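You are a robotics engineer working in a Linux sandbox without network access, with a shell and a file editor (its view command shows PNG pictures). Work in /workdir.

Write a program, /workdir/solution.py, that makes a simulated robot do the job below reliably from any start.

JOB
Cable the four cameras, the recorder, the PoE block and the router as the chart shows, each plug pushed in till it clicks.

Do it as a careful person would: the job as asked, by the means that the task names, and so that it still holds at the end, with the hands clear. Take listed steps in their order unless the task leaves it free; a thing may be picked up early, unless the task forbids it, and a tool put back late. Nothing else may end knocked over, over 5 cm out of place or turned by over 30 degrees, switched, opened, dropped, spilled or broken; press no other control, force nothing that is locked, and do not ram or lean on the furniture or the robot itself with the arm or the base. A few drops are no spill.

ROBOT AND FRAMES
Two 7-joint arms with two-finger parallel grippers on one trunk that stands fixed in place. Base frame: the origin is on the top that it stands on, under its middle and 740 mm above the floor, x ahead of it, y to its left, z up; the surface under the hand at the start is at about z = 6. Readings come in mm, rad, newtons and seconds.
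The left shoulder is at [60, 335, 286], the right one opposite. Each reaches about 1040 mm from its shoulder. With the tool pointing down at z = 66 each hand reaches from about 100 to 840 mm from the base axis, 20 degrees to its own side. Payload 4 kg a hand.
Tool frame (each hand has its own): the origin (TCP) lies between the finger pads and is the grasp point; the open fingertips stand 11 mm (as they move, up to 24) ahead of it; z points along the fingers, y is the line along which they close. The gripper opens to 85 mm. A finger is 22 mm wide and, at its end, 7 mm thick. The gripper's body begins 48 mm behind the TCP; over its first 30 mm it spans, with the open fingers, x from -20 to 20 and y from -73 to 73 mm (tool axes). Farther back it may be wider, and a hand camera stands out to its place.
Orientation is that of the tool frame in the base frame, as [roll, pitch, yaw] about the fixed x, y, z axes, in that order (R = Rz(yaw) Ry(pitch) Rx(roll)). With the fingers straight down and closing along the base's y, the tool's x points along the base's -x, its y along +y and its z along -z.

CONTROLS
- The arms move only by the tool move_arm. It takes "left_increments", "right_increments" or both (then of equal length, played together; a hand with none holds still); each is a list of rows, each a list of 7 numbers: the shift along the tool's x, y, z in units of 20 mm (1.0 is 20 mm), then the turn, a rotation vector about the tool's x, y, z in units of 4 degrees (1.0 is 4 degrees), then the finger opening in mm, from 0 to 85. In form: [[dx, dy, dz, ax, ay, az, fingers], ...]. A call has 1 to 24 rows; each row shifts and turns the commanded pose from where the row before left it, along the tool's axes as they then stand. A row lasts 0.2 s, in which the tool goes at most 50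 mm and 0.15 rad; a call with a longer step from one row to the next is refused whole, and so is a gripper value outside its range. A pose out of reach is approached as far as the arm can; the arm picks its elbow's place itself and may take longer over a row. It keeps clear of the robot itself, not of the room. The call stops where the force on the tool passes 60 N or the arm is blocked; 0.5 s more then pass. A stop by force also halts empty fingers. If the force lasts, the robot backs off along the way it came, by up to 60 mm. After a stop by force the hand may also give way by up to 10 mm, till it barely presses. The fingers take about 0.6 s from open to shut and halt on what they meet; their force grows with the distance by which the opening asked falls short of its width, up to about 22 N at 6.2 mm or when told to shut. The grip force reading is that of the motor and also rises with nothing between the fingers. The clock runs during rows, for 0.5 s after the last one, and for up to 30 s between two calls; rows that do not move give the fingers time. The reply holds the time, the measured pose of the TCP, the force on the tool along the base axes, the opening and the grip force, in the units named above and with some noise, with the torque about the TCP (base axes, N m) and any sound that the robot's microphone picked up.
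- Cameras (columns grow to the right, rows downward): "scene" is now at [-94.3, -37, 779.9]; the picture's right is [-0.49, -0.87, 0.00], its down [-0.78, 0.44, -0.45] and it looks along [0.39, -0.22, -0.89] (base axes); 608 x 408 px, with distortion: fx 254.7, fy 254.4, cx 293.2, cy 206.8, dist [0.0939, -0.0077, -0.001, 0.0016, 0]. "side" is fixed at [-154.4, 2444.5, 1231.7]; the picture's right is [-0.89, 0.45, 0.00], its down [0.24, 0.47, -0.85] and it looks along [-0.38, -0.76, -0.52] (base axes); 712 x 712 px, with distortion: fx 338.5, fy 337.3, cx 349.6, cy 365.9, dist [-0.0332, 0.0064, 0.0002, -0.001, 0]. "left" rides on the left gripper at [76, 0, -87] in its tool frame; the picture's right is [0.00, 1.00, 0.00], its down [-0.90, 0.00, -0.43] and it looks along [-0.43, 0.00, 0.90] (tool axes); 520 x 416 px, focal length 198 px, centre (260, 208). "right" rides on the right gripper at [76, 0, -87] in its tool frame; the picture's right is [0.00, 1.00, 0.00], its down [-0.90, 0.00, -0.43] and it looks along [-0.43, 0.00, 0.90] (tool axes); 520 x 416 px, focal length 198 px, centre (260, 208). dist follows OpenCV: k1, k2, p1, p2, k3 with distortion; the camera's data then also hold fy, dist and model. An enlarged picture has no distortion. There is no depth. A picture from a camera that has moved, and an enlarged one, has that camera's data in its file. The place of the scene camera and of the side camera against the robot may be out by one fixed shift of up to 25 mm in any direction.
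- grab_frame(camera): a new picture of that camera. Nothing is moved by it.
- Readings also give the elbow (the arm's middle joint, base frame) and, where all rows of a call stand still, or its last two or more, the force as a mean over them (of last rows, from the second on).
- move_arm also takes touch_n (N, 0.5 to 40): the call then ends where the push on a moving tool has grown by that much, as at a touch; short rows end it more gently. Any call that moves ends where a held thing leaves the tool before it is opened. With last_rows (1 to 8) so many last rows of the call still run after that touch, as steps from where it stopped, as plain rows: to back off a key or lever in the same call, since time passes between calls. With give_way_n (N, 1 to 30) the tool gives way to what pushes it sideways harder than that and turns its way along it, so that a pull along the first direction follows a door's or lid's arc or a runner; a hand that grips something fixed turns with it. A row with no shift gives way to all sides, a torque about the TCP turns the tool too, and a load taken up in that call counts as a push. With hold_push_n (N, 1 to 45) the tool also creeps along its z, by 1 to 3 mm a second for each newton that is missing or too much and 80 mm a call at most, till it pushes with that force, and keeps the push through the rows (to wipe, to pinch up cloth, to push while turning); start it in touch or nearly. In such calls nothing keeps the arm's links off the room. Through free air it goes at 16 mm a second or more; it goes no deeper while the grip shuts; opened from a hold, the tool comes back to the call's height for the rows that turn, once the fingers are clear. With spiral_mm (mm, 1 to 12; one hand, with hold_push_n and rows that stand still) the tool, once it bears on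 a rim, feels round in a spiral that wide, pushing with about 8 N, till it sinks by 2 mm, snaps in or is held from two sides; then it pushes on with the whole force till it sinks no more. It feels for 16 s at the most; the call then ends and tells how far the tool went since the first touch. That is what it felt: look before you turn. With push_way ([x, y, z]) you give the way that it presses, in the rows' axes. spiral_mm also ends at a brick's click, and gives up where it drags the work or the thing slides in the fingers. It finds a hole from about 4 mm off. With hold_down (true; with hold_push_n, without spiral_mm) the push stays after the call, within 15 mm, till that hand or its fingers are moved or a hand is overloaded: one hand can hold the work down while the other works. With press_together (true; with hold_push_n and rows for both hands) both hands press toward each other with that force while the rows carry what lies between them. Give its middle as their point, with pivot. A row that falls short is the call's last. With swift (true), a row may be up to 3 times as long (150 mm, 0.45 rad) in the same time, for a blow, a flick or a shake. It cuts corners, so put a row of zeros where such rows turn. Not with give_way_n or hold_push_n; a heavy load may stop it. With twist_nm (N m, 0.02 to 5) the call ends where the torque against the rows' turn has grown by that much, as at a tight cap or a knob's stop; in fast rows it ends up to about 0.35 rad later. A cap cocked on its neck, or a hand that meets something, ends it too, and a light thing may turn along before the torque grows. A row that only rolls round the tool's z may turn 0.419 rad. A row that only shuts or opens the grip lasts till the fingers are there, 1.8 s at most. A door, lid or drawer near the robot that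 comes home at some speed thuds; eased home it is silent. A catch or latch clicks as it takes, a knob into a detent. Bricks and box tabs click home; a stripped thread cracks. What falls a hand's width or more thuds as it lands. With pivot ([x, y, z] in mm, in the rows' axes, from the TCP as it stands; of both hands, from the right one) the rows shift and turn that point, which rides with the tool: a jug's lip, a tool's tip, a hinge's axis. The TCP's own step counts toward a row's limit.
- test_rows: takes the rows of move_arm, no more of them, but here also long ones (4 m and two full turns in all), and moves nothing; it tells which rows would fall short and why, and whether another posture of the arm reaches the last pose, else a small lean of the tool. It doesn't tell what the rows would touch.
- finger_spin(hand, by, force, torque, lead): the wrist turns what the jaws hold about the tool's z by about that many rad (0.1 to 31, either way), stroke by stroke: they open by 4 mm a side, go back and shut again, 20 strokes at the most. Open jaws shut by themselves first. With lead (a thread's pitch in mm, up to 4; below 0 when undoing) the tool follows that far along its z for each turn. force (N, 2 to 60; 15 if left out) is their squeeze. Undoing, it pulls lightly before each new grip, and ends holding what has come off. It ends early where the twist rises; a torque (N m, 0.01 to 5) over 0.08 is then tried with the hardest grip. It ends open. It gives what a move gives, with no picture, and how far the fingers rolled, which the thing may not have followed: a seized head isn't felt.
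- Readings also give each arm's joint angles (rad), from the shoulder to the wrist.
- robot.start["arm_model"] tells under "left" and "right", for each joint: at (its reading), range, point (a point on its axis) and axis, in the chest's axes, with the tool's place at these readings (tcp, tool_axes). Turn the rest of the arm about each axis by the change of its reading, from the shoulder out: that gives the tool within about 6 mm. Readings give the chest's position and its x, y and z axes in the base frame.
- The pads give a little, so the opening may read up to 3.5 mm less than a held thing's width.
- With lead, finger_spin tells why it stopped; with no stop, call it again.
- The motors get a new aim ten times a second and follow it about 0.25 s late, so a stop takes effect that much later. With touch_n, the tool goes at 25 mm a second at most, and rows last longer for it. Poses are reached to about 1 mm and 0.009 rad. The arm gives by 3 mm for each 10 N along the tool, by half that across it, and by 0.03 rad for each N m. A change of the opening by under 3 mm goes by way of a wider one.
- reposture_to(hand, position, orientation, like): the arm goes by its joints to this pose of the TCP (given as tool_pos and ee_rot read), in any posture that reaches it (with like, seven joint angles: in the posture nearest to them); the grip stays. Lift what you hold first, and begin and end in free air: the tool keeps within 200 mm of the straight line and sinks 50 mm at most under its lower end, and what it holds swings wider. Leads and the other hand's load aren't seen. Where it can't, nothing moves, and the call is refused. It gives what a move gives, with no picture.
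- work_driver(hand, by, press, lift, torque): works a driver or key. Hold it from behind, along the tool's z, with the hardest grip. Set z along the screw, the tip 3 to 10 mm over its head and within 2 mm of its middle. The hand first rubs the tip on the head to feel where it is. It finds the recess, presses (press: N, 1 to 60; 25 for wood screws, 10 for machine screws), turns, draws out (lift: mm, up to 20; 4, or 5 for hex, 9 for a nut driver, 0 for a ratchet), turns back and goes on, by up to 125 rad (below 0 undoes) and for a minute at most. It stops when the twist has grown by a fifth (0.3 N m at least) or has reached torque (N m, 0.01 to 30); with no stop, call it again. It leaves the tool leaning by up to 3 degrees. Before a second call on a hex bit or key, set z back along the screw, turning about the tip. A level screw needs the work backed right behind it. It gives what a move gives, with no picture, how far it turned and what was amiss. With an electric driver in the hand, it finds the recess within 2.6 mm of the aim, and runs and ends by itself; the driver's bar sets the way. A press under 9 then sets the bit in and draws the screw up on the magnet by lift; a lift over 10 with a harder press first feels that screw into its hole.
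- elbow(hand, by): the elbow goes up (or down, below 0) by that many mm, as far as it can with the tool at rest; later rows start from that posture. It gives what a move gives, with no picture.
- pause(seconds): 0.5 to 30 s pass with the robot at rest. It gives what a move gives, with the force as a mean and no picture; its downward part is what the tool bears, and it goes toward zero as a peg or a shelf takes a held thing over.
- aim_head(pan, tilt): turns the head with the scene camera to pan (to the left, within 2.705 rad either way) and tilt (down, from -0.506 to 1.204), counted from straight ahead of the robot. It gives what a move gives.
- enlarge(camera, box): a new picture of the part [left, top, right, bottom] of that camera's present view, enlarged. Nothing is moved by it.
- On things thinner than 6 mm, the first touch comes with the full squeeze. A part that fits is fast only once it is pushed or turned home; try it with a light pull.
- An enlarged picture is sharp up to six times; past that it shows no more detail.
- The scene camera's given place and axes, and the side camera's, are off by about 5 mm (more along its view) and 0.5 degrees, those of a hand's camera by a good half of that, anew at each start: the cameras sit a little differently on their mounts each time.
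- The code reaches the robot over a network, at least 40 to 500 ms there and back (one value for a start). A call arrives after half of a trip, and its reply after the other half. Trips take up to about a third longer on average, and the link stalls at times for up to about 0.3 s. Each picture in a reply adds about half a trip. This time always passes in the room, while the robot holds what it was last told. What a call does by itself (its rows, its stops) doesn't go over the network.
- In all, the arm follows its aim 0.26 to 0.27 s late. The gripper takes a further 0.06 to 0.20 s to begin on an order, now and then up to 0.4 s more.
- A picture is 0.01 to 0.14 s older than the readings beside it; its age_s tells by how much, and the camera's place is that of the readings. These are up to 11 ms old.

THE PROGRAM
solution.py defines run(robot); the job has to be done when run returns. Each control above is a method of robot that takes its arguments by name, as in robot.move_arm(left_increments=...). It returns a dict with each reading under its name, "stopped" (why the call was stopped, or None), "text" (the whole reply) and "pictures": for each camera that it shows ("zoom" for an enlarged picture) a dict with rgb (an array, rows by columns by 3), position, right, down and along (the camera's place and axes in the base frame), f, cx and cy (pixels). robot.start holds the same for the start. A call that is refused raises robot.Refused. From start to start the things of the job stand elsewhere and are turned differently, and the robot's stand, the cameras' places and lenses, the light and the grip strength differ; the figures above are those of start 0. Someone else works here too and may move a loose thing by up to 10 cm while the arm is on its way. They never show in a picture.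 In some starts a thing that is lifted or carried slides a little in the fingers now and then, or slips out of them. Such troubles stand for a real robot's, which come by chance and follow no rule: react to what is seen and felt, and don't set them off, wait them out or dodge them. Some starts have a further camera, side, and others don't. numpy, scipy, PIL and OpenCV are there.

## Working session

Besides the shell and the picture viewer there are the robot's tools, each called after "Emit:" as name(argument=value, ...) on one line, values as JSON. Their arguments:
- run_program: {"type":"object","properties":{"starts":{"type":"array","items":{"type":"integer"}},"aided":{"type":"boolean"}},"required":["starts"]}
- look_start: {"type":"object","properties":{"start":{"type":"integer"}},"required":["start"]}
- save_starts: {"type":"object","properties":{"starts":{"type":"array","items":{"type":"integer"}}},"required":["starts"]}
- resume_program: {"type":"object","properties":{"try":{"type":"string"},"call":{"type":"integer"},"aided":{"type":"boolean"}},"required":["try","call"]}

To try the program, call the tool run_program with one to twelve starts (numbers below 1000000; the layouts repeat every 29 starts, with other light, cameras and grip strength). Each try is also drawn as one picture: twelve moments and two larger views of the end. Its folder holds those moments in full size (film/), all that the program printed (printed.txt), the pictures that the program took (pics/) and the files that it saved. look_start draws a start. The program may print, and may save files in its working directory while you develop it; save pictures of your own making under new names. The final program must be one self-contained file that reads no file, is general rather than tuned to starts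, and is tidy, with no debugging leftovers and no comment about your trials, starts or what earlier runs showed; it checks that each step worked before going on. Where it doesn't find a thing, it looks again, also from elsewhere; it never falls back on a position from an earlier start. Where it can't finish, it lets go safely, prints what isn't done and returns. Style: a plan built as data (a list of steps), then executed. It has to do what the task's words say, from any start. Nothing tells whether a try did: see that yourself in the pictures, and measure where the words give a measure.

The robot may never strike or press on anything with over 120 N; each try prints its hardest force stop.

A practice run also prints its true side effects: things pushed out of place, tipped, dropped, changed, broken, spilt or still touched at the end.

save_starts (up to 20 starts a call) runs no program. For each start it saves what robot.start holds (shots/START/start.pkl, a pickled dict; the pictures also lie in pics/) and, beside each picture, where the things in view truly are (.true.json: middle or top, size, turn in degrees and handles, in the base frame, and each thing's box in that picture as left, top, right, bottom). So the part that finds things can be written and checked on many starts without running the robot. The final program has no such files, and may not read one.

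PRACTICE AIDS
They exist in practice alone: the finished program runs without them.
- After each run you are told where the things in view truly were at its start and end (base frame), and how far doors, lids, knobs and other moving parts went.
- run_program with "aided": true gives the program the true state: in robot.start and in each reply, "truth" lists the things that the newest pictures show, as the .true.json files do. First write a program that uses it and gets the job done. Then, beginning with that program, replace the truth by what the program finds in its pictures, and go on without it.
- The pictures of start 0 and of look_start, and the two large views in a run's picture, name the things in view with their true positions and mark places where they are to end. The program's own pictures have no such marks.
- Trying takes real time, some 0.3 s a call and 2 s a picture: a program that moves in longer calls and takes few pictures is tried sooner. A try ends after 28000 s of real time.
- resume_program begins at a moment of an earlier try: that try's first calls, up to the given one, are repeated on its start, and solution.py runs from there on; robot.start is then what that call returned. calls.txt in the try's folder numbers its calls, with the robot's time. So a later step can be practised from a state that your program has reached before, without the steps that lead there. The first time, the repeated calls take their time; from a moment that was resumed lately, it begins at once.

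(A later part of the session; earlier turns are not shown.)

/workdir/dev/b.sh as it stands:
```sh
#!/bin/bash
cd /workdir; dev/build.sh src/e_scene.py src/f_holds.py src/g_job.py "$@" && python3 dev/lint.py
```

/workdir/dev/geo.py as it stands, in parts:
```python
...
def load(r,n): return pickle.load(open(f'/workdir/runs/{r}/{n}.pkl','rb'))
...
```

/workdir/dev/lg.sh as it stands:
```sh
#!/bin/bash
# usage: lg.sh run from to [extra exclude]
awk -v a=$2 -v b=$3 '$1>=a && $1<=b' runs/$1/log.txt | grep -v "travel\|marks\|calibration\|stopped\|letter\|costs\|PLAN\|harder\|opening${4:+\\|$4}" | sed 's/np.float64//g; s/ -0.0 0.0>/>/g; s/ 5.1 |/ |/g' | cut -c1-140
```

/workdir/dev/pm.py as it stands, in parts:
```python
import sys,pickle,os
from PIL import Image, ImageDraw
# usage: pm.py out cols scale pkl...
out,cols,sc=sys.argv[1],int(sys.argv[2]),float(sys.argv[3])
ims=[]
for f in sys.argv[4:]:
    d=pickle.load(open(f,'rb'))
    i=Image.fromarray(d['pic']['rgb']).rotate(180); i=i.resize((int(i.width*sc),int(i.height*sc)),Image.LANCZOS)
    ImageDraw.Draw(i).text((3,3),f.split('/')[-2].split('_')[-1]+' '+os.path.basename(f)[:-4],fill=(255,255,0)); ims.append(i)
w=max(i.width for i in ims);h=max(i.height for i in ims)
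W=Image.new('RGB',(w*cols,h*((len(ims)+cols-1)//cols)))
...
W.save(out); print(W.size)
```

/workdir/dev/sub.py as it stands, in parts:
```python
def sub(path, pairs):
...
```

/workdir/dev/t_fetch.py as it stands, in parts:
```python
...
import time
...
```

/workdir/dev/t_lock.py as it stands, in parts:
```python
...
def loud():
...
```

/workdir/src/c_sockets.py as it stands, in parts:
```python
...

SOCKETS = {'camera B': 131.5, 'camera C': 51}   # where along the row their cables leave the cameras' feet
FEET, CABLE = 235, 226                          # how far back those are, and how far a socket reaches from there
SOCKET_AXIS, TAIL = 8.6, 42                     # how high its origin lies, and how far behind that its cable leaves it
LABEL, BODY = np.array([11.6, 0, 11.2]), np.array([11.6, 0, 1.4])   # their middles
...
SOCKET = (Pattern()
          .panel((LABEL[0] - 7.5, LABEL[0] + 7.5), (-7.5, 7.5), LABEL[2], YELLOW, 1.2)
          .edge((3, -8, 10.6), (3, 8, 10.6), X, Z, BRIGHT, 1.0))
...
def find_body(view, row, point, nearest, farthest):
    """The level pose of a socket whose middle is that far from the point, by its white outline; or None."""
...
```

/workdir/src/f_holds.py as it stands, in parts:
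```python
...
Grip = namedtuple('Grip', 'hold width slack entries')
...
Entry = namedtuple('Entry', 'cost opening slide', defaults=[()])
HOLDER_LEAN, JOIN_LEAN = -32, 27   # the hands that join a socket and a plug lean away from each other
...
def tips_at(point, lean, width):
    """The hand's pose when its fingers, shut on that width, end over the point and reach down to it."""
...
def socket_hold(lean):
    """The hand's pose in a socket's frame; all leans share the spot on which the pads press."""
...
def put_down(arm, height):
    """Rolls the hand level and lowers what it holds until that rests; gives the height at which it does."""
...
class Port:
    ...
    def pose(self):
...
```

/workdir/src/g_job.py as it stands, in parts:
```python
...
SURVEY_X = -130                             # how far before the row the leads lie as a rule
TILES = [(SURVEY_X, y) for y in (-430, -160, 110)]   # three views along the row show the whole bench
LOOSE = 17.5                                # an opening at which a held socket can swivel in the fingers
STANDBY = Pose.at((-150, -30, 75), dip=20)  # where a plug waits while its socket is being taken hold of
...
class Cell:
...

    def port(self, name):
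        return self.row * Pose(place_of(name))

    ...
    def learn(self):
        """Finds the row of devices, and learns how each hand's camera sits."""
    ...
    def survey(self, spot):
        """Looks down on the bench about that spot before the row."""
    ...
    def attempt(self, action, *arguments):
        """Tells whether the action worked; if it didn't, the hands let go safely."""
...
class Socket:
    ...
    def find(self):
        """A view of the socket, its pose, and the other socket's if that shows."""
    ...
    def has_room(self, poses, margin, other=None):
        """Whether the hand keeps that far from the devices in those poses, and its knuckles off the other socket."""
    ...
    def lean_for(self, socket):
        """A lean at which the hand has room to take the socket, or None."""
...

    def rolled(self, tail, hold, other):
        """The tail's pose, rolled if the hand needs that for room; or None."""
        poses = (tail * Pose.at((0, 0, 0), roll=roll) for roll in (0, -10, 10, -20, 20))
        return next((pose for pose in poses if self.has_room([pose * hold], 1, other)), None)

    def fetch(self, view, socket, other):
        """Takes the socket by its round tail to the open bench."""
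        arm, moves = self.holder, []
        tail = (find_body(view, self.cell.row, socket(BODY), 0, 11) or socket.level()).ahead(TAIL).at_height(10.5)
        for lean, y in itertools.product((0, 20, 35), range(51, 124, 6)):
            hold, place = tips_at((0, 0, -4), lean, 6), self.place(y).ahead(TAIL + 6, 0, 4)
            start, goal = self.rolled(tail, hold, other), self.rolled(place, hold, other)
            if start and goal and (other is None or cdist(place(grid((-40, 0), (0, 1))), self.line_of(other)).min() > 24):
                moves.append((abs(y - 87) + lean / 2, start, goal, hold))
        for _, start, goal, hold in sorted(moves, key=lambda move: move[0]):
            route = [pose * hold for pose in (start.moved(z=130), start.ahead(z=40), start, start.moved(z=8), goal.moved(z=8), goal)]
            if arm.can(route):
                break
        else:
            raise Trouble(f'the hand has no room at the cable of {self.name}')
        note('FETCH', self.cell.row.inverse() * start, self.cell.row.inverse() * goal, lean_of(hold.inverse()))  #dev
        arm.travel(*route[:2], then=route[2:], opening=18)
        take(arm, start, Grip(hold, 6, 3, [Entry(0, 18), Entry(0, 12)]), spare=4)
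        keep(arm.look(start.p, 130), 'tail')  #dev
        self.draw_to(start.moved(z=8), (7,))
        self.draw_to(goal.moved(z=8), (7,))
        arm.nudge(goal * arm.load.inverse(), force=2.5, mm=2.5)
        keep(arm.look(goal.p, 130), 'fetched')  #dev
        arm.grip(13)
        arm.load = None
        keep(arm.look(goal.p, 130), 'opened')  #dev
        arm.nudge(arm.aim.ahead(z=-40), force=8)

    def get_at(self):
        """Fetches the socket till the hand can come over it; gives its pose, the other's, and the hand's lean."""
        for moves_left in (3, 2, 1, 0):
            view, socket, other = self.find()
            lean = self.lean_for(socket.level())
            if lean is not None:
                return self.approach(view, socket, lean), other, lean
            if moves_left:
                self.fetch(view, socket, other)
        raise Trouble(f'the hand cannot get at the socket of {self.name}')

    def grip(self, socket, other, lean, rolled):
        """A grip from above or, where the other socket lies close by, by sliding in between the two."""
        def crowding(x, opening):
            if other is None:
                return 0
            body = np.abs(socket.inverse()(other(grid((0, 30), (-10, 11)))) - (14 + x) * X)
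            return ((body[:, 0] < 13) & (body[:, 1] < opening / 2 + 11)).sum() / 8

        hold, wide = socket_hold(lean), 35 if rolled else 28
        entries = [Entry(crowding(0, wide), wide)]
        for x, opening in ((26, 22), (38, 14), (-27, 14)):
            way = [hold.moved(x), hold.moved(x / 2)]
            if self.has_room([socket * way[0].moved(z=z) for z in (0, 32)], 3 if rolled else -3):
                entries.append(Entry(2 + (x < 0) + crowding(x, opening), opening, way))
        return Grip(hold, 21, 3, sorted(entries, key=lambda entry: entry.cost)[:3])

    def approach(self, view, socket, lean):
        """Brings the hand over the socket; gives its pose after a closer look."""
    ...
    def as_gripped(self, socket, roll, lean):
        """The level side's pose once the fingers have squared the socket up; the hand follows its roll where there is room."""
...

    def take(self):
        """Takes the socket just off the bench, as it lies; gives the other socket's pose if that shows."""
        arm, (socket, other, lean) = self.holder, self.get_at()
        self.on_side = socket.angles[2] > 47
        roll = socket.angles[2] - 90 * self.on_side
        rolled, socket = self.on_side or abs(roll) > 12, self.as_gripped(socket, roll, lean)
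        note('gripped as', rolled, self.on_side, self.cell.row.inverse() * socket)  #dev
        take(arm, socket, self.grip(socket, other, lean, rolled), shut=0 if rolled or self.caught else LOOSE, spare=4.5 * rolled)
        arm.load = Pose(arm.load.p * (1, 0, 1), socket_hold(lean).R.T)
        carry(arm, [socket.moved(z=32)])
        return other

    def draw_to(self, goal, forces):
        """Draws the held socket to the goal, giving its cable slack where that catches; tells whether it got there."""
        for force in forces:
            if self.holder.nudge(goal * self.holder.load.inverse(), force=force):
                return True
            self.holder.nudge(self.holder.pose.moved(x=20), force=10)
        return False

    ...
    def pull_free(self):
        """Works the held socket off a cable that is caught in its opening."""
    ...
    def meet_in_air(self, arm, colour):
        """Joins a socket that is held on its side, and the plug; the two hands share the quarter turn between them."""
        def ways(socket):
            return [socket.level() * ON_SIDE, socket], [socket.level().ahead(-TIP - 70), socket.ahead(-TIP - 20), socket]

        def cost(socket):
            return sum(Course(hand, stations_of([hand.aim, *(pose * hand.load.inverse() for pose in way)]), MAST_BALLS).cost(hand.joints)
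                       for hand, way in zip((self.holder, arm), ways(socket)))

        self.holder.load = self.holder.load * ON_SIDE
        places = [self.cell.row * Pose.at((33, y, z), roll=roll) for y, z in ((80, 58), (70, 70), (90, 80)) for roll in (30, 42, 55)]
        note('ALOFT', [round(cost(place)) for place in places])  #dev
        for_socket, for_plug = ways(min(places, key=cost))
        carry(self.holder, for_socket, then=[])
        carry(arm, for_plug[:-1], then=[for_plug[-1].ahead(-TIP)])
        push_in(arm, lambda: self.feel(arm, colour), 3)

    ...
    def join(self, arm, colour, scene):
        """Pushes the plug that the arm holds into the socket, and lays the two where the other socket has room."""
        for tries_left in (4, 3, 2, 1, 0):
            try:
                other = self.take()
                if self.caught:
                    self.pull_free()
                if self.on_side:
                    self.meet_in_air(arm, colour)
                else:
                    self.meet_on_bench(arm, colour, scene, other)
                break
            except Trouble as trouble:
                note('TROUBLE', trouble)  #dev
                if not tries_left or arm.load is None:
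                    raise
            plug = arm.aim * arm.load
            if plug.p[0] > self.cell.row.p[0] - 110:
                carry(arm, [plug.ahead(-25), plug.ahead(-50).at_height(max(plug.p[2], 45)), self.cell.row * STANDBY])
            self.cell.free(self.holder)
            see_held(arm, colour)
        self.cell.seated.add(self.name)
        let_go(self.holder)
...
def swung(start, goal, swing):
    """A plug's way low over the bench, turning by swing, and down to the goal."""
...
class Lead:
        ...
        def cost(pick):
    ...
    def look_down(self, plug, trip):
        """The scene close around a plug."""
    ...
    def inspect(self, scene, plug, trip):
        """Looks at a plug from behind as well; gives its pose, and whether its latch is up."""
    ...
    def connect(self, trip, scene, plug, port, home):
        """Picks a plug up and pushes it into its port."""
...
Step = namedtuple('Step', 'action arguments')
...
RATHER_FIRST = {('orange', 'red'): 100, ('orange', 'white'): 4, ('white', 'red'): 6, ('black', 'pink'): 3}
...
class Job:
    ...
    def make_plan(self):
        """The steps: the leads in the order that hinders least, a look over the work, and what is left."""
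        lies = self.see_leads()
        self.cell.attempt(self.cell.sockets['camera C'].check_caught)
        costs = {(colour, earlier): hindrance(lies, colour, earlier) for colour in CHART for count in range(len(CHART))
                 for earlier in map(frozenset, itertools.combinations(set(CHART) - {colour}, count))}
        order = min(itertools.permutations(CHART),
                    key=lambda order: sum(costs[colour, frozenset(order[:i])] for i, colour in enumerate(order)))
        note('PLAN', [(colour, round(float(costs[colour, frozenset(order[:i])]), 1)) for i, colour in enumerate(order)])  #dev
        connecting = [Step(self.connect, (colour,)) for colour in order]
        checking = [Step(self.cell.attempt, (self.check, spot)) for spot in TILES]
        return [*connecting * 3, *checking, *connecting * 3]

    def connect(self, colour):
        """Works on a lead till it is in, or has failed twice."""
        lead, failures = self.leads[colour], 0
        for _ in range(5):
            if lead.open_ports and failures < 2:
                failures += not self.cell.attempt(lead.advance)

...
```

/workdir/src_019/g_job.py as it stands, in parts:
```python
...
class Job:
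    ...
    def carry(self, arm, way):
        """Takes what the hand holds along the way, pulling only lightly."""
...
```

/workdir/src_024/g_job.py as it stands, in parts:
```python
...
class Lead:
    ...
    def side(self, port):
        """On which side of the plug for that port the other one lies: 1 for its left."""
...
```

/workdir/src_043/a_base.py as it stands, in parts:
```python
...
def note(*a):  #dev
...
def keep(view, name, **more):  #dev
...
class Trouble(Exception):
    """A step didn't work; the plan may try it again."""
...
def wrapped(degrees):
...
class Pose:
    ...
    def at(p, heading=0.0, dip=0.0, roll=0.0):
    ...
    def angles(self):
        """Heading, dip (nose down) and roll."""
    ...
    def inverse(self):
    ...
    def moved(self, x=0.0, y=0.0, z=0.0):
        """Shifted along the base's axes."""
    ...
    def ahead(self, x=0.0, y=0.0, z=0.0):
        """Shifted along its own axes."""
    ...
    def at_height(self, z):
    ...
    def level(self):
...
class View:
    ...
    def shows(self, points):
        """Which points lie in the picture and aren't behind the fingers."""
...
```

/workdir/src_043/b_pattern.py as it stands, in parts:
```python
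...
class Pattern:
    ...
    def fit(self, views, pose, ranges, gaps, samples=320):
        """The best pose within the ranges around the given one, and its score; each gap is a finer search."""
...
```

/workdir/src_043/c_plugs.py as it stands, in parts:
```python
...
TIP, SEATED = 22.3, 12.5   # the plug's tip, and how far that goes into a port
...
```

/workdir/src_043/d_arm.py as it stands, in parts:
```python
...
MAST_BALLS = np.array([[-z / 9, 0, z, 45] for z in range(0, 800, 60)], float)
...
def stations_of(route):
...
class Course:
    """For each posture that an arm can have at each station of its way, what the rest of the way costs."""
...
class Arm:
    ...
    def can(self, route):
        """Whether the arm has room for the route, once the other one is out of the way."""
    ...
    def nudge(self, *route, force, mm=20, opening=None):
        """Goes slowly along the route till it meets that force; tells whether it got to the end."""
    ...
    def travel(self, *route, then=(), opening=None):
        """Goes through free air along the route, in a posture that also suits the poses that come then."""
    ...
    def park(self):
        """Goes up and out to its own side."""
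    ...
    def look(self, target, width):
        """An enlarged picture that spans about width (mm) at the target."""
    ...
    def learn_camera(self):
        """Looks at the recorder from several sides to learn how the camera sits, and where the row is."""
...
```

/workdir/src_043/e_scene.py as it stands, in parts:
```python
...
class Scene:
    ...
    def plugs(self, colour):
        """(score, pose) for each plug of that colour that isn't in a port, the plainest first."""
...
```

```bash
cd /workdir && cat > src/z_res.py <<'E'


def run(robot):
    global CAP
    import os, glob
    CAP = robot.start['time'] + 290
    job = Job(robot); cell = job.cell
    d = pickle.load(open(sorted(glob.glob('/workdir/runs/033_start%s/*_sockets.pkl' % re.findall(r'start(\d+)', os.getcwd())[0]))[0], 'rb'))
    cell.row = cell.left.row = Pose(*d['row']); cell.left.correction, cell.left.shift = Pose(*d['corr']), d['shift']
    cell.right.parked = True
    cell.left.park(); cell.right.learn_camera()
    B = cell.sockets['camera B']
    def go():
        lead = job.leads['orange']
        wide = cell.survey((SURVEY_X, 170))
        plug = min((p for s, p in wide.plugs('orange')[:2]), key=lambda p: p.p[1])
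        inside = cell.port('camera B').ahead(SEATED - TIP)
        trip = lead.trip(plug, [*swung(plug, cell.row * STANDBY.moved(y=90), wrapped(-plug.heading)), inside], [cell.right], [JOIN_LEAN])
        scene = lead.look_down(plug, trip)
        plug, up = lead.inspect(scene, plug, trip)
        lead.connect(trip, scene, plug, 'camera B', wide)
        B.find()
    cell.attempt(go)
    note('END')
E
dev/b.sh src/z_res.py
```

```text
undefined set()
unused defs set()
unknown self/arm attrs set()
unused globals set()
```

Emit:
resume_program(try="033_start75", call=68)

```text
start 75: the program ran to its end; ended at 322 s after 123 calls; force stops 0; side effects: none; picture: runs/044_start75/film.png
truly, at the start (base frame, mm): white patch lead middle [149.0, 10.0, 5.0]; first white patch plug middle [255.0, -3.0, 5.0], turned -123.0 degrees; second white patch plug middle [203.0, -82.0, 5.0], turned -124.0 degrees; red patch lead middle [198.0, -241.0, 3.0]; first red patch plug middle [293.0, -194.0, 5.0], turned -89.0 degrees; second red patch plug middle [295.0, -286.0, 5.0], turned -89.0 degrees; orange patch lead middle [160.0, 219.0, 3.0]; first orange patch plug middle [265.0, 231.0, 5.0], turned -109.0 degrees; second orange patch plug middle [235.0, 144.0, 5.0], turned -109.0 degrees; black patch lead middle [104.0, -451.0, 3.0]; first black patch plug middle [198.0, -400.0, 5.0], turned -87.0 degrees; second black patch plug middle [203.0, -492.0, 5.0], turned -87.0 degrees; purple patch lead middle [186.0, -83.0, 3.0]; first purple patch plug middle [289.0, -54.0, 5.0], turned -100.0 degrees; second purple patch plug middle [273.0, -144.0, 5.0], turned -100.0 degrees; pink patch lead middle [166.0, -408.0, 5.0]
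truly, at the end (base frame, mm): white patch lead middle [149.0, 10.0, 5.0]; first white patch plug middle [255.0, -3.0, 5.0], turned -123.0 degrees; second white patch plug middle [203.0, -82.0, 5.0], turned -124.0 degrees; red patch lead middle [198.0, -241.0, 3.0]; first red patch plug middle [293.0, -194.0, 5.0], turned -89.0 degrees; second red patch plug middle [295.0, -286.0, 5.0], turned -89.0 degrees; orange patch lead middle [287.0, 106.0, 4.0]; first orange patch plug middle [341.0, 220.0, 5.0], turned -49.0 degrees; second orange patch plug middle [402.0, 59.0, 11.0], turned -84.0 degrees; black patch lead middle [104.0, -451.0, 3.0]; first black patch plug middle [198.0, -400.0, 5.0], turned -87.0 degrees; purple patch lead middle [186.0, -83.0, 3.0]; first purple patch plug middle [289.0, -54.0, 5.0], turned -100.0 degrees; second purple patch plug middle [273.0, -144.0, 5.0], turned -100.0 degrees; pink patch lead middle [166.0, -408.0, 5.0]; first pink patch plug middle [243.0, -333.0, 5.0], turned -71.0 degrees
```

```bash
cd /workdir && dev/lg.sh 044_start75 200 9999 'steered\|entry\|repost' | cut -c1-130 | head -60
```

```text
 201.3 #13 socket
 201.3 gripped as True True <15.8 100.6 6.7 | -12.1>
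 208.4 take left 19.8 [0.42, 0.52, 0.28] [-0.4, -0.9, 0.5] 2.0
 210.4 ALOFT [160795, 20058, 110615, 70168, 30098, 120552, 150804, 10037, 110347]
 226.4    LEEWAY 13.26 [-0.05, 0.67, -0.03, 2.36, 1.46, -0.81, 1.58]
 241.8 FELT [-3.65, -0.93, -3.35]
 242.6 #14 held_orange
 242.6 held orange <-0.4 0.2 1.3 | 0.0 -0.4 -0.2> 0.66 0.62 front 4.19
 242.6 notch <-3.6 0.9 1.5 | -0.0 -0.0 -0.0> 0.84
 243.8 #15 held_orange
 243.8 held orange <-0.8 0.1 0.2 | 0.1 -0.4 -0.2> 0.66 0.66 front 5.03
 243.8 notch <-3.7 0.9 1.2 | -0.0 -0.0 -0.0> 0.85
 247.1 probe [0.0, 0.0] [-0.75, -0.43, -0.56] [-2.8, -0.8, -0.8] [3.8, 0.4, -1.7]
 249.7 poke [0.0, 0.0] [-1.07, -0.39, -0.27] [-1.3, 0.6, 0.1] 0
 252.3 probe [0.2, 0.4] [4.6, -0.03, 0.87] [-0.3, 1.0, -1.1] [-0.2, -0.9, -0.2]
 254.8 poke [0.2, 0.4] [11.15, -0.0, 0.89] [-5.3, -0.2, -0.7] 1
 293.1 #16 sockets
 293.1 socket <44.2 92.4 6.9 | 2.2 -0.3 12.7> 0.78
 293.1 socket <89.5 158.6 10.6 | -25.8 -5.2 56.0> 0.7
 311.5 SEATED orange camera B
 322.1 #17 sockets
 322.1 socket <46.8 57.1 7.3 | 5.1 -1.0 21.9> 0.82
 322.1 socket <89.7 158.8 10.5 | -25.2 -5.9 56.5> 0.7
 322.1 END
```

```bash
cd /workdir && python3 dev/pm.py v/a.png 5 0.72 runs/044_start75/01[457]_*.pkl runs/043_start91/13[56]_*.pkl runs/043_start100/05[49]_*.pkl runs/043_start100/060_*.pkl runs/043_start100/06[34]_*.pkl; dev/lg.sh 043_start100 655 835 'steered\|entry\|repost\|#\|held' | cut -c1-110
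```

```text
(1870, 598)
 656.6 socket <16.8 82.3 9.2 | 13.4 -0.6 19.8> 0.71
 656.6 socket <47.8 48.4 9.1 | 14.6 -3.4 27.2> 0.76
 656.6 FETCH <92.4 59.4 10.5 | 17.9 -0.0 -10.0> <65.2 123.0 12.6 | -0.0> 20.0
 673.3 take left 0.0 [2.07, -0.05, 1.92] [0.5, 1.0, 5.1] 2.3
 673.3 TROUBLE the fingers did not shut on the thing as they should
 690.5 socket <20.1 74.8 9.4 | 10.7 0.1 -20.9> 0.72
 690.5 socket <49.2 36.6 9.2 | 23.5 -2.7 28.3> 0.76
 690.5 FETCH <91.2 54.2 10.5 | 25.9 -0.0 -10.0> <79.8 51.0 12.6 | -0.0 -0.0 -10.0> 0.0
 699.0 touched [0.05, 0.13, 2.88]
 706.6 touched [0.45, 0.73, 4.48]
 709.8 TROUBLE something lay in the fingers' way
 719.8 socket <17.5 80.5 9.0 | 11.0 -0.1 15.8> 0.71
 719.8 socket <48.1 37.0 9.2 | 25.1 -1.0 21.6> 0.76
 719.8 FETCH <90.0 55.6 10.5 | 27.9 -0.0 -10.0> <65.5 117.0 12.6 | -0.0> 20.0
 737.0 take left 11.6 [0.05, -0.66, 0.62] [0.0, 0.3, 1.4] 2.2
 752.7 socket <16.2 84.7 9.0 | 14.4 -0.7 16.9> 0.72
 752.7 socket <42.5 44.8 9.4 | 21.3 -0.3 22.0> 0.76
 752.7 FETCH <85.5 61.6 10.5 | 23.9> <65.2 123.0 12.6 | -0.0> 20.0
 763.5 take left 11.3 [-0.28, 0.77, 0.48] [0.2, -1.0, 0.7] 2.1
 779.4 socket <16.5 78.3 9.2 | 15.7 -0.7 -19.7> 0.72
 779.4 socket <38.8 52.9 9.5 | 17.8 0.4 22.0> 0.77
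 779.4 FETCH <82.9 67.2 10.5 | 21.9> <77.6 57.0 12.6 | -0.0> 0.0
 805.1 socket <19.3 80.9 9.3 | 13.3 0.5 -17.9> 0.7
 805.1 socket <39.8 52.0 9.5 | 17.6 0.5 22.0> 0.76
 805.1 FETCH <83.8 66.0 10.5 | 21.9> <77.6 57.0 12.6 | -0.0> 0.0
 815.4 take left 1.2 [1.06, 0.58, 1.77] [1.8, 1.0, 3.9] 2.1
 815.4 TROUBLE the fingers did not shut on the thing as they should
 826.5 socket <20.6 85.9 9.2 | 13.3 0.5 -17.7> 0.7
 826.5 socket <35.1 69.2 10.2 | 8.7 0.9 28.0> 0.77
 833.5 socket near <34.9 68.6 12.4 | 8.8 1.2 24.3> 0.79 lean 10
 833.5 gripped as True <35.0 68.2 11.9 | 8.8 -0.0 6.3>
```

View /workdir/v/a.png

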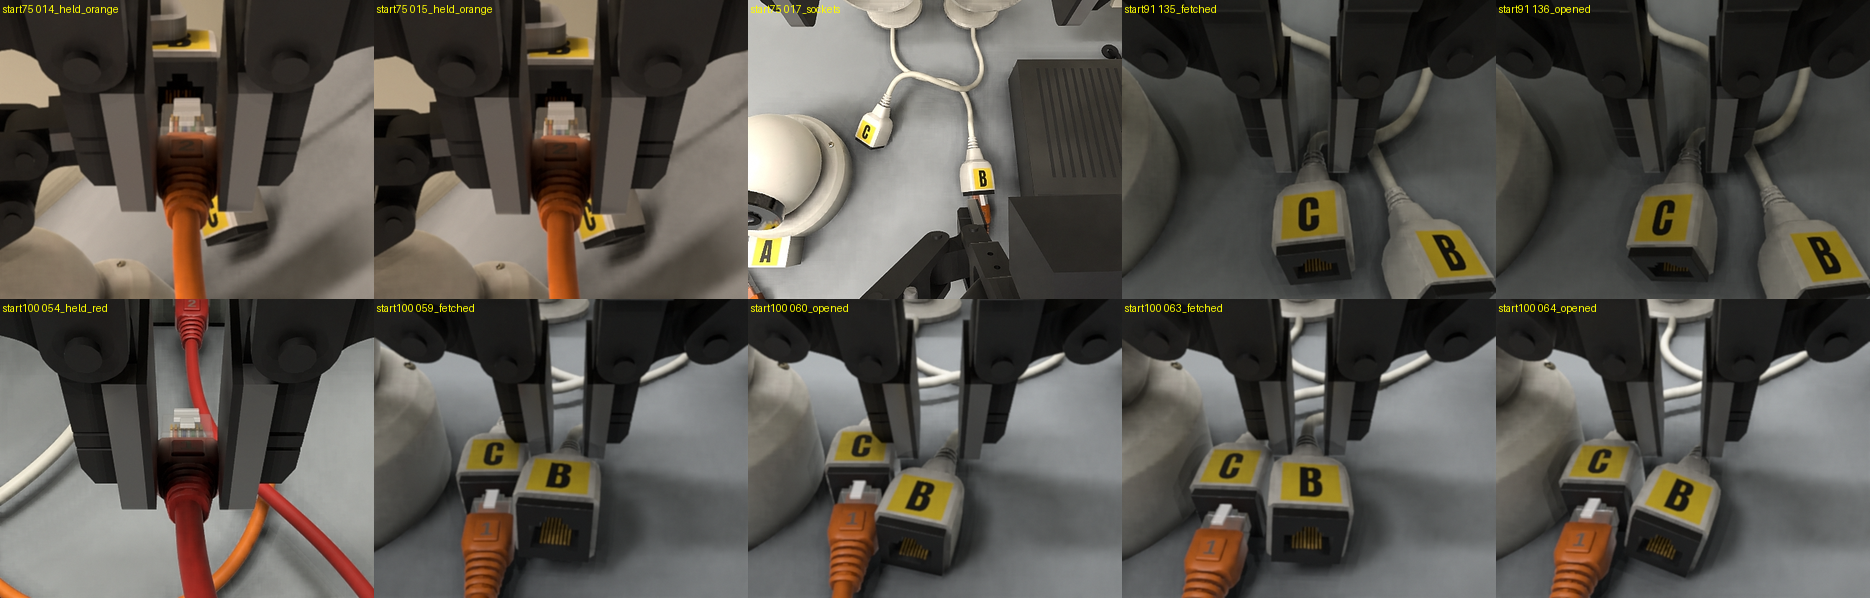

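```bash
cd /workdir && python3 - <<'E'
exec(open('dev/sub.py').read())
s=open('src/g_job.py').read()
a=s.index("    def rolled(self, tail"); b=s.index("    def grip(self, socket")
s=s[:a]+'''    def fetch(self, view, socket, other):
        """Draws the socket by its round tail to the open bench; gives its place there, and the hand's lean."""
        arm, row = self.holder, self.cell.row
        tail = (find_body(view, row, socket(BODY), 0, 11) or socket.level()).ahead(TAIL).at_height(10.5)
        place = self.place(np.clip(row.inverse()(tail.p)[1], 68, 106)).ahead(8)
        for roll, lean in sorted(itertools.product((0, -10, 10, -20, 20), (0, 20, 35)), key=lambda hand: abs(hand[0]) + hand[1]):
            hold, rolled = tips_at((0, 0, -6), lean, 6), Pose.at((0, 0, 0), roll=roll)
            start, goal = tail * rolled, place.ahead(TAIL, 0, 4) * rolled
            route = [pose * hold for pose in (start.moved(z=130), start.ahead(z=40), start, start.moved(z=6), goal.moved(z=6), goal)]
            if self.has_room([start * hold], 0, other) and arm.can([*route, *self.route(place, lean)[2:]]):
                break
        else:
            raise Trouble(f'the hand has no room at the cable of {self.name}')
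        note('FETCH', row.inverse() * start, row.inverse() * goal, lean)  #dev
        arm.travel(*route[:2], then=[*route[2:], *self.route(place, lean)[2:]], opening=18)
        take(arm, start, Grip(hold, 6, 5, [Entry(0, 18), Entry(0, 12)]), spare=4)
        self.draw_to(start.moved(z=6), (7,))
        self.draw_to(goal.moved(z=6), (7,))
        put_down(arm, 12)
        return (arm.pose * arm.load).level().ahead(-TAIL).at_height(SOCKET_AXIS), lean

    def slide_onto(self, socket, lean):
        """Brings the fingers from the socket's tail to its body, with no chance for it to spring aside; gives its pose."""
        arm = self.holder
        arm.load = None
        for _ in range(3):
            arm.grip(29)
            arm.nudge(socket * socket_hold(lean), force=7, mm=5)
            width = arm.grip(0, 5)
            socket = arm.pose * socket_hold(lean).inverse()
            view = arm.look(socket(LABEL), 110)
            keep(view, 'regrip')  #dev
            seen, score = SOCKET.fit([view], socket, (22, 2, 0, 0, 0, 6), (1.5, 0.7))
            note('REGRIP', self.cell.row.inverse() * socket, width, socket.inverse() * seen, score)  #dev
            self.on_side, behind = score < 0.4, socket.inverse()(seen.p)[0]
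            if 18.5 < width < 23.5 and (self.on_side or abs(behind) < 4):
                arm.load = socket_hold(lean).inverse()
                return socket
            socket = socket.level().ahead(-10 if self.on_side else behind).at_height(SOCKET_AXIS)
        raise Trouble(f'the fingers did not get onto the socket of {self.name}')

'''+s[b:]
a=s.index("    def take(self):"); b=s.index("    def draw_to(self")
s=s[:a]+'''    def come_down_on(self, socket, other, lean):
        """Grips the socket as it lies; gives the pose of its upper side."""
        arm, self.on_side = self.holder, socket.angles[2] > 47
        roll = socket.angles[2] - 90 * self.on_side
        rolled, socket = self.on_side or abs(roll) > 12, self.as_gripped(socket, roll, lean)
        note('gripped as', rolled, self.on_side, self.cell.row.inverse() * socket)  #dev
        take(arm, socket, self.grip(socket, other, lean, rolled), shut=0 if rolled or self.caught else LOOSE, spare=4.5 * rolled)
        arm.load = Pose(arm.load.p * (1, 0, 1), socket_hold(lean).R.T)
        return socket

    def take(self):
        """Takes the socket just off the bench; gives the other socket's pose if that shows."""
        view, socket, other = self.find()
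        lean = self.lean_for(socket.level())
        if lean is None:
            socket = self.slide_onto(*self.fetch(view, socket, other))
        else:
            socket = self.come_down_on(self.approach(view, socket, lean), other, lean)
        carry(self.holder, [socket.moved(z=32)])
        if self.caught:
            self.pull_free()
        return other

'''+s[b:]
open('src/g_job.py','w').write(s)
sub('src/g_job.py',[
('''                other = self.take()
                if self.caught:
                    self.pull_free()
''','''                other = self.take()
'''),
("[socket.level().ahead(-TIP - 70), socket.ahead(-TIP - 20), socket]","[socket.level().ahead(-TIP - 70), socket.ahead(-TIP - 20), socket.ahead(-TIP)]"),
('''            return sum(Course(hand, stations_of([hand.aim, *(pose * hand.load.inverse() for pose in way)]), MAST_BALLS).cost(hand.joints)
                       for hand, way in zip((self.holder, arm), ways(socket)))
''','''            routes = {hand: [hand.aim, *(pose * hand.load.inverse() for pose in way)] for hand, way in zip((self.holder, arm), ways(socket))}
            return sum(Course(hand, stations_of(route), MAST_BALLS, hand.joints).cost(hand.joints) for hand, route in routes.items())
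'''),
("then=[for_plug[-1].ahead(-TIP)])","then=for_plug[-1:])"),
("                if not tries_left or arm.load is None:","                if not tries_left or arm.load is None or self.cell.is_late():"),
('''    def port(self, name):
''','''    def is_late(self):
        return self.reply['time'] - self.robot.start['time'] > PATIENCE

    def port(self, name):
'''),
("LOOSE = 17.5 ","PATIENCE = 2700                             # after so many seconds nothing more is tried\nLOOSE = 17.5 "),
('''        connecting = [Step(self.connect, (colour,)) for colour in order]
''','''        connecting = [Step(self.connect, (first,)) for i, colour in enumerate(order) for first in order[:i + 1]
                      if first == colour or (first, colour) in RATHER_FIRST]
'''),
('''        for _ in range(5):
            if lead.open_ports and failures < 2:''','''        for _ in range(5):
            if lead.open_ports and failures < 2 and not self.cell.is_late():'''),
])
open('src/z_tip.py','w').write('''

CAP = 760
def run(robot):
    job = Job(robot); cell = job.cell
    cell.learn()
    cell.sockets['camera C'].caught = True
    for colour in ('orange', 'orange', 'red', 'red'):
        job.connect(colour)
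    cell.right.park(); cell.attempt(cell.sockets['camera B'].find)
    note('END', cell.seated)
''')
E
dev/b.sh src/z_tip.py
```

```text
undefined set()
unused defs set()
unknown self/arm attrs set()
unused globals set()
```

```bash
cd /workdir && sed -i 's/^CAP = 760/CAP = 800/' src/z_tip.py && dev/b.sh && timeout 250 python3 dev/t_fetch.py 14 17 2>&1 | tail -24; dev/b.sh src/z_tip.py
```

```text
undefined set()
unused defs set()
unknown self/arm attrs set()
unused globals set()
14 (41, 36, 26, 90) (20, 118, -15)     FETCH <78.7 54.4 10.5 | 26.0 -0.0 -10.0> <68.1 68.0 12.6 | 0.0 -0.0 -10.0> 0
14 (41, 36, 26, 90) (16, 88, 0)     FETCH <78.7 54.4 10.5 | 26.0 -0.0 -10.0> <68.1 68.0 12.6 | 0.0 -0.0 -10.0> 0
14 (16, 93, -8, 90) (20, 54, 0)     FETCH <57.6 87.2 10.5 | -8.0 -0.0 0.0> <63.4 87.2 12.6 | 0.0 -0.0 0.0> 0
14 (16, 77, 14, 90) (20, 118, -15)     FETCH <56.8 87.2 10.5 | 14.0 -0.0 0.0> <63.4 87.2 12.6 | 0.0 -0.0 0.0> 0
14 (12, 107, 6, 90) (20, 54, 0)     FETCH <53.8 111.4 10.5 | 6.0 -0.0 0.0> <60.4 106.0 12.6 | 0.0 -0.0 0.0> 0
14 (109, 87, -8, 90) (20, 54, 0)     FETCH <150.6 81.2 10.5 | -8.0 -0.0 0.0> <64.7 81.2 12.6 | 0.0 -0.0 0.0> 20
14 (45, 31, 40, 0) (20, 118, -15)     FETCH <77.2 58.0 10.5 | 40.0 -0.0 0.0> <68.1 68.0 12.6 | 0.0 -0.0 0.0> 0
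14 (55, 33, 10, 0) (20, 118, -15)    the hand has no room at the cable of camera B
14 (62, 142, -18, 0) (20, 54, 0)     FETCH <101.9 129.0 10.5 | -18.0 -0.0 0.0> <60.4 106.0 12.6 | 0.0 -0.0 0.0> 0
14 (23, 142, -31, 90) (20, 54, 0)     FETCH <59.0 120.4 10.5 | -31.0 -0.0 0.0> <60.4 106.0 12.6 | 0.0 -0.0 0.0> 0
17 (41, 36, 26, 90) (20, 118, -15)     FETCH <78.7 54.4 10.5 | 26.0 -0.0 -10.0> <68.1 68.0 12.6 | 0.0 -0.0 -10.0> 0
17 (41, 36, 26, 90) (16, 88, 0)     FETCH <78.7 54.4 10.5 | 26.0 -0.0 -10.0> <68.1 68.0 12.6 | 0.0 -0.0 -10.0> 0
17 (16, 93, -8, 90) (20, 54, 0)     FETCH <57.6 87.2 10.5 | -8.0 -0.0 0.0> <63.4 87.2 12.6 | 0.0 -0.0 0.0> 0
17 (16, 77, 14, 90) (20, 118, -15)     FETCH <56.8 87.2 10.5 | 14.0 -0.0 0.0> <63.4 87.2 12.6 | 0.0 -0.0 0.0> 0
17 (12, 107, 6, 90) (20, 54, 0)     FETCH <53.8 111.4 10.5 | 6.0 -0.0 0.0> <60.4 106.0 12.6 | 0.0 -0.0 0.0> 0
17 (109, 87, -8, 90) (20, 54, 0)     FETCH <150.6 81.2 10.5 | -8.0 -0.0 0.0> <64.7 81.2 12.6 | 0.0 -0.0 0.0> 20
17 (45, 31, 40, 0) (20, 118, -15)     FETCH <77.2 58.0 10.5 | 40.0 -0.0 0.0> <68.1 68.0 12.6 | 0.0 -0.0 0.0> 0
17 (55, 33, 10, 0) (20, 118, -15)    the hand has no room at the cable of camera B
17 (62, 142, -18, 0) (20, 54, 0)     FETCH <101.9 129.0 10.5 | -18.0 -0.0 0.0> <60.4 106.0 12.6 | 0.0 -0.0 0.0> 0
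17 (23, 142, -31, 90) (20, 54, 0)     FETCH <59.0 120.4 10.5 | -31.0 -0.0 0.0> <60.4 106.0 12.6 | 0.0 -0.0 0.0> 0
undefined set()
unused defs set()
unknown self/arm attrs set()
unused globals set()
```

```bash
cd /workdir && ls && cat dev/b.sh && wc src/*.py solution.py && cat src/z_tip.py
```

```text
__pycache__
dev
pics
runs
shots
solution.py
src
src_019
src_024
src_026
src_028
src_029
src_030
src_030pre
src_031
src_032
src_033
src_043
start0
trace.pkl
v
#!/bin/bash
cd /workdir; dev/build.sh src/e_scene.py src/f_holds.py src/g_job.py "$@" && python3 dev/lint.py
   260   1427  11732 src/a_base.py
   124    815   6831 src/b_pattern.py
    98    723   5513 src/c_plugs.py
    93    650   5002 src/c_sockets.py
   102    704   5086 src/c_things.py
   342   2112  19151 src/d_arm.py
   110    736   6413 src/e_scene.py
   252   1754  13125 src/f_holds.py
   972   5971  52067 src/g_job.py
    11     38    423 src/y_dev.py
   113    525   4803 src/z_exp.py
    24    100   1074 src/z_res.py
    23     49   1208 src/z_survey.py
    11     29    304 src/z_tip.py
  2364  14921 125224 solution.py
  4899  30554 257956 total


CAP = 800
def run(robot):
    job = Job(robot); cell = job.cell
    cell.learn()
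    cell.sockets['camera C'].caught = True
    for colour in ('orange', 'orange', 'red', 'red'):
        job.connect(colour)
    cell.right.park(); cell.attempt(cell.sockets['camera B'].find)
    note('END', cell.seated)
```

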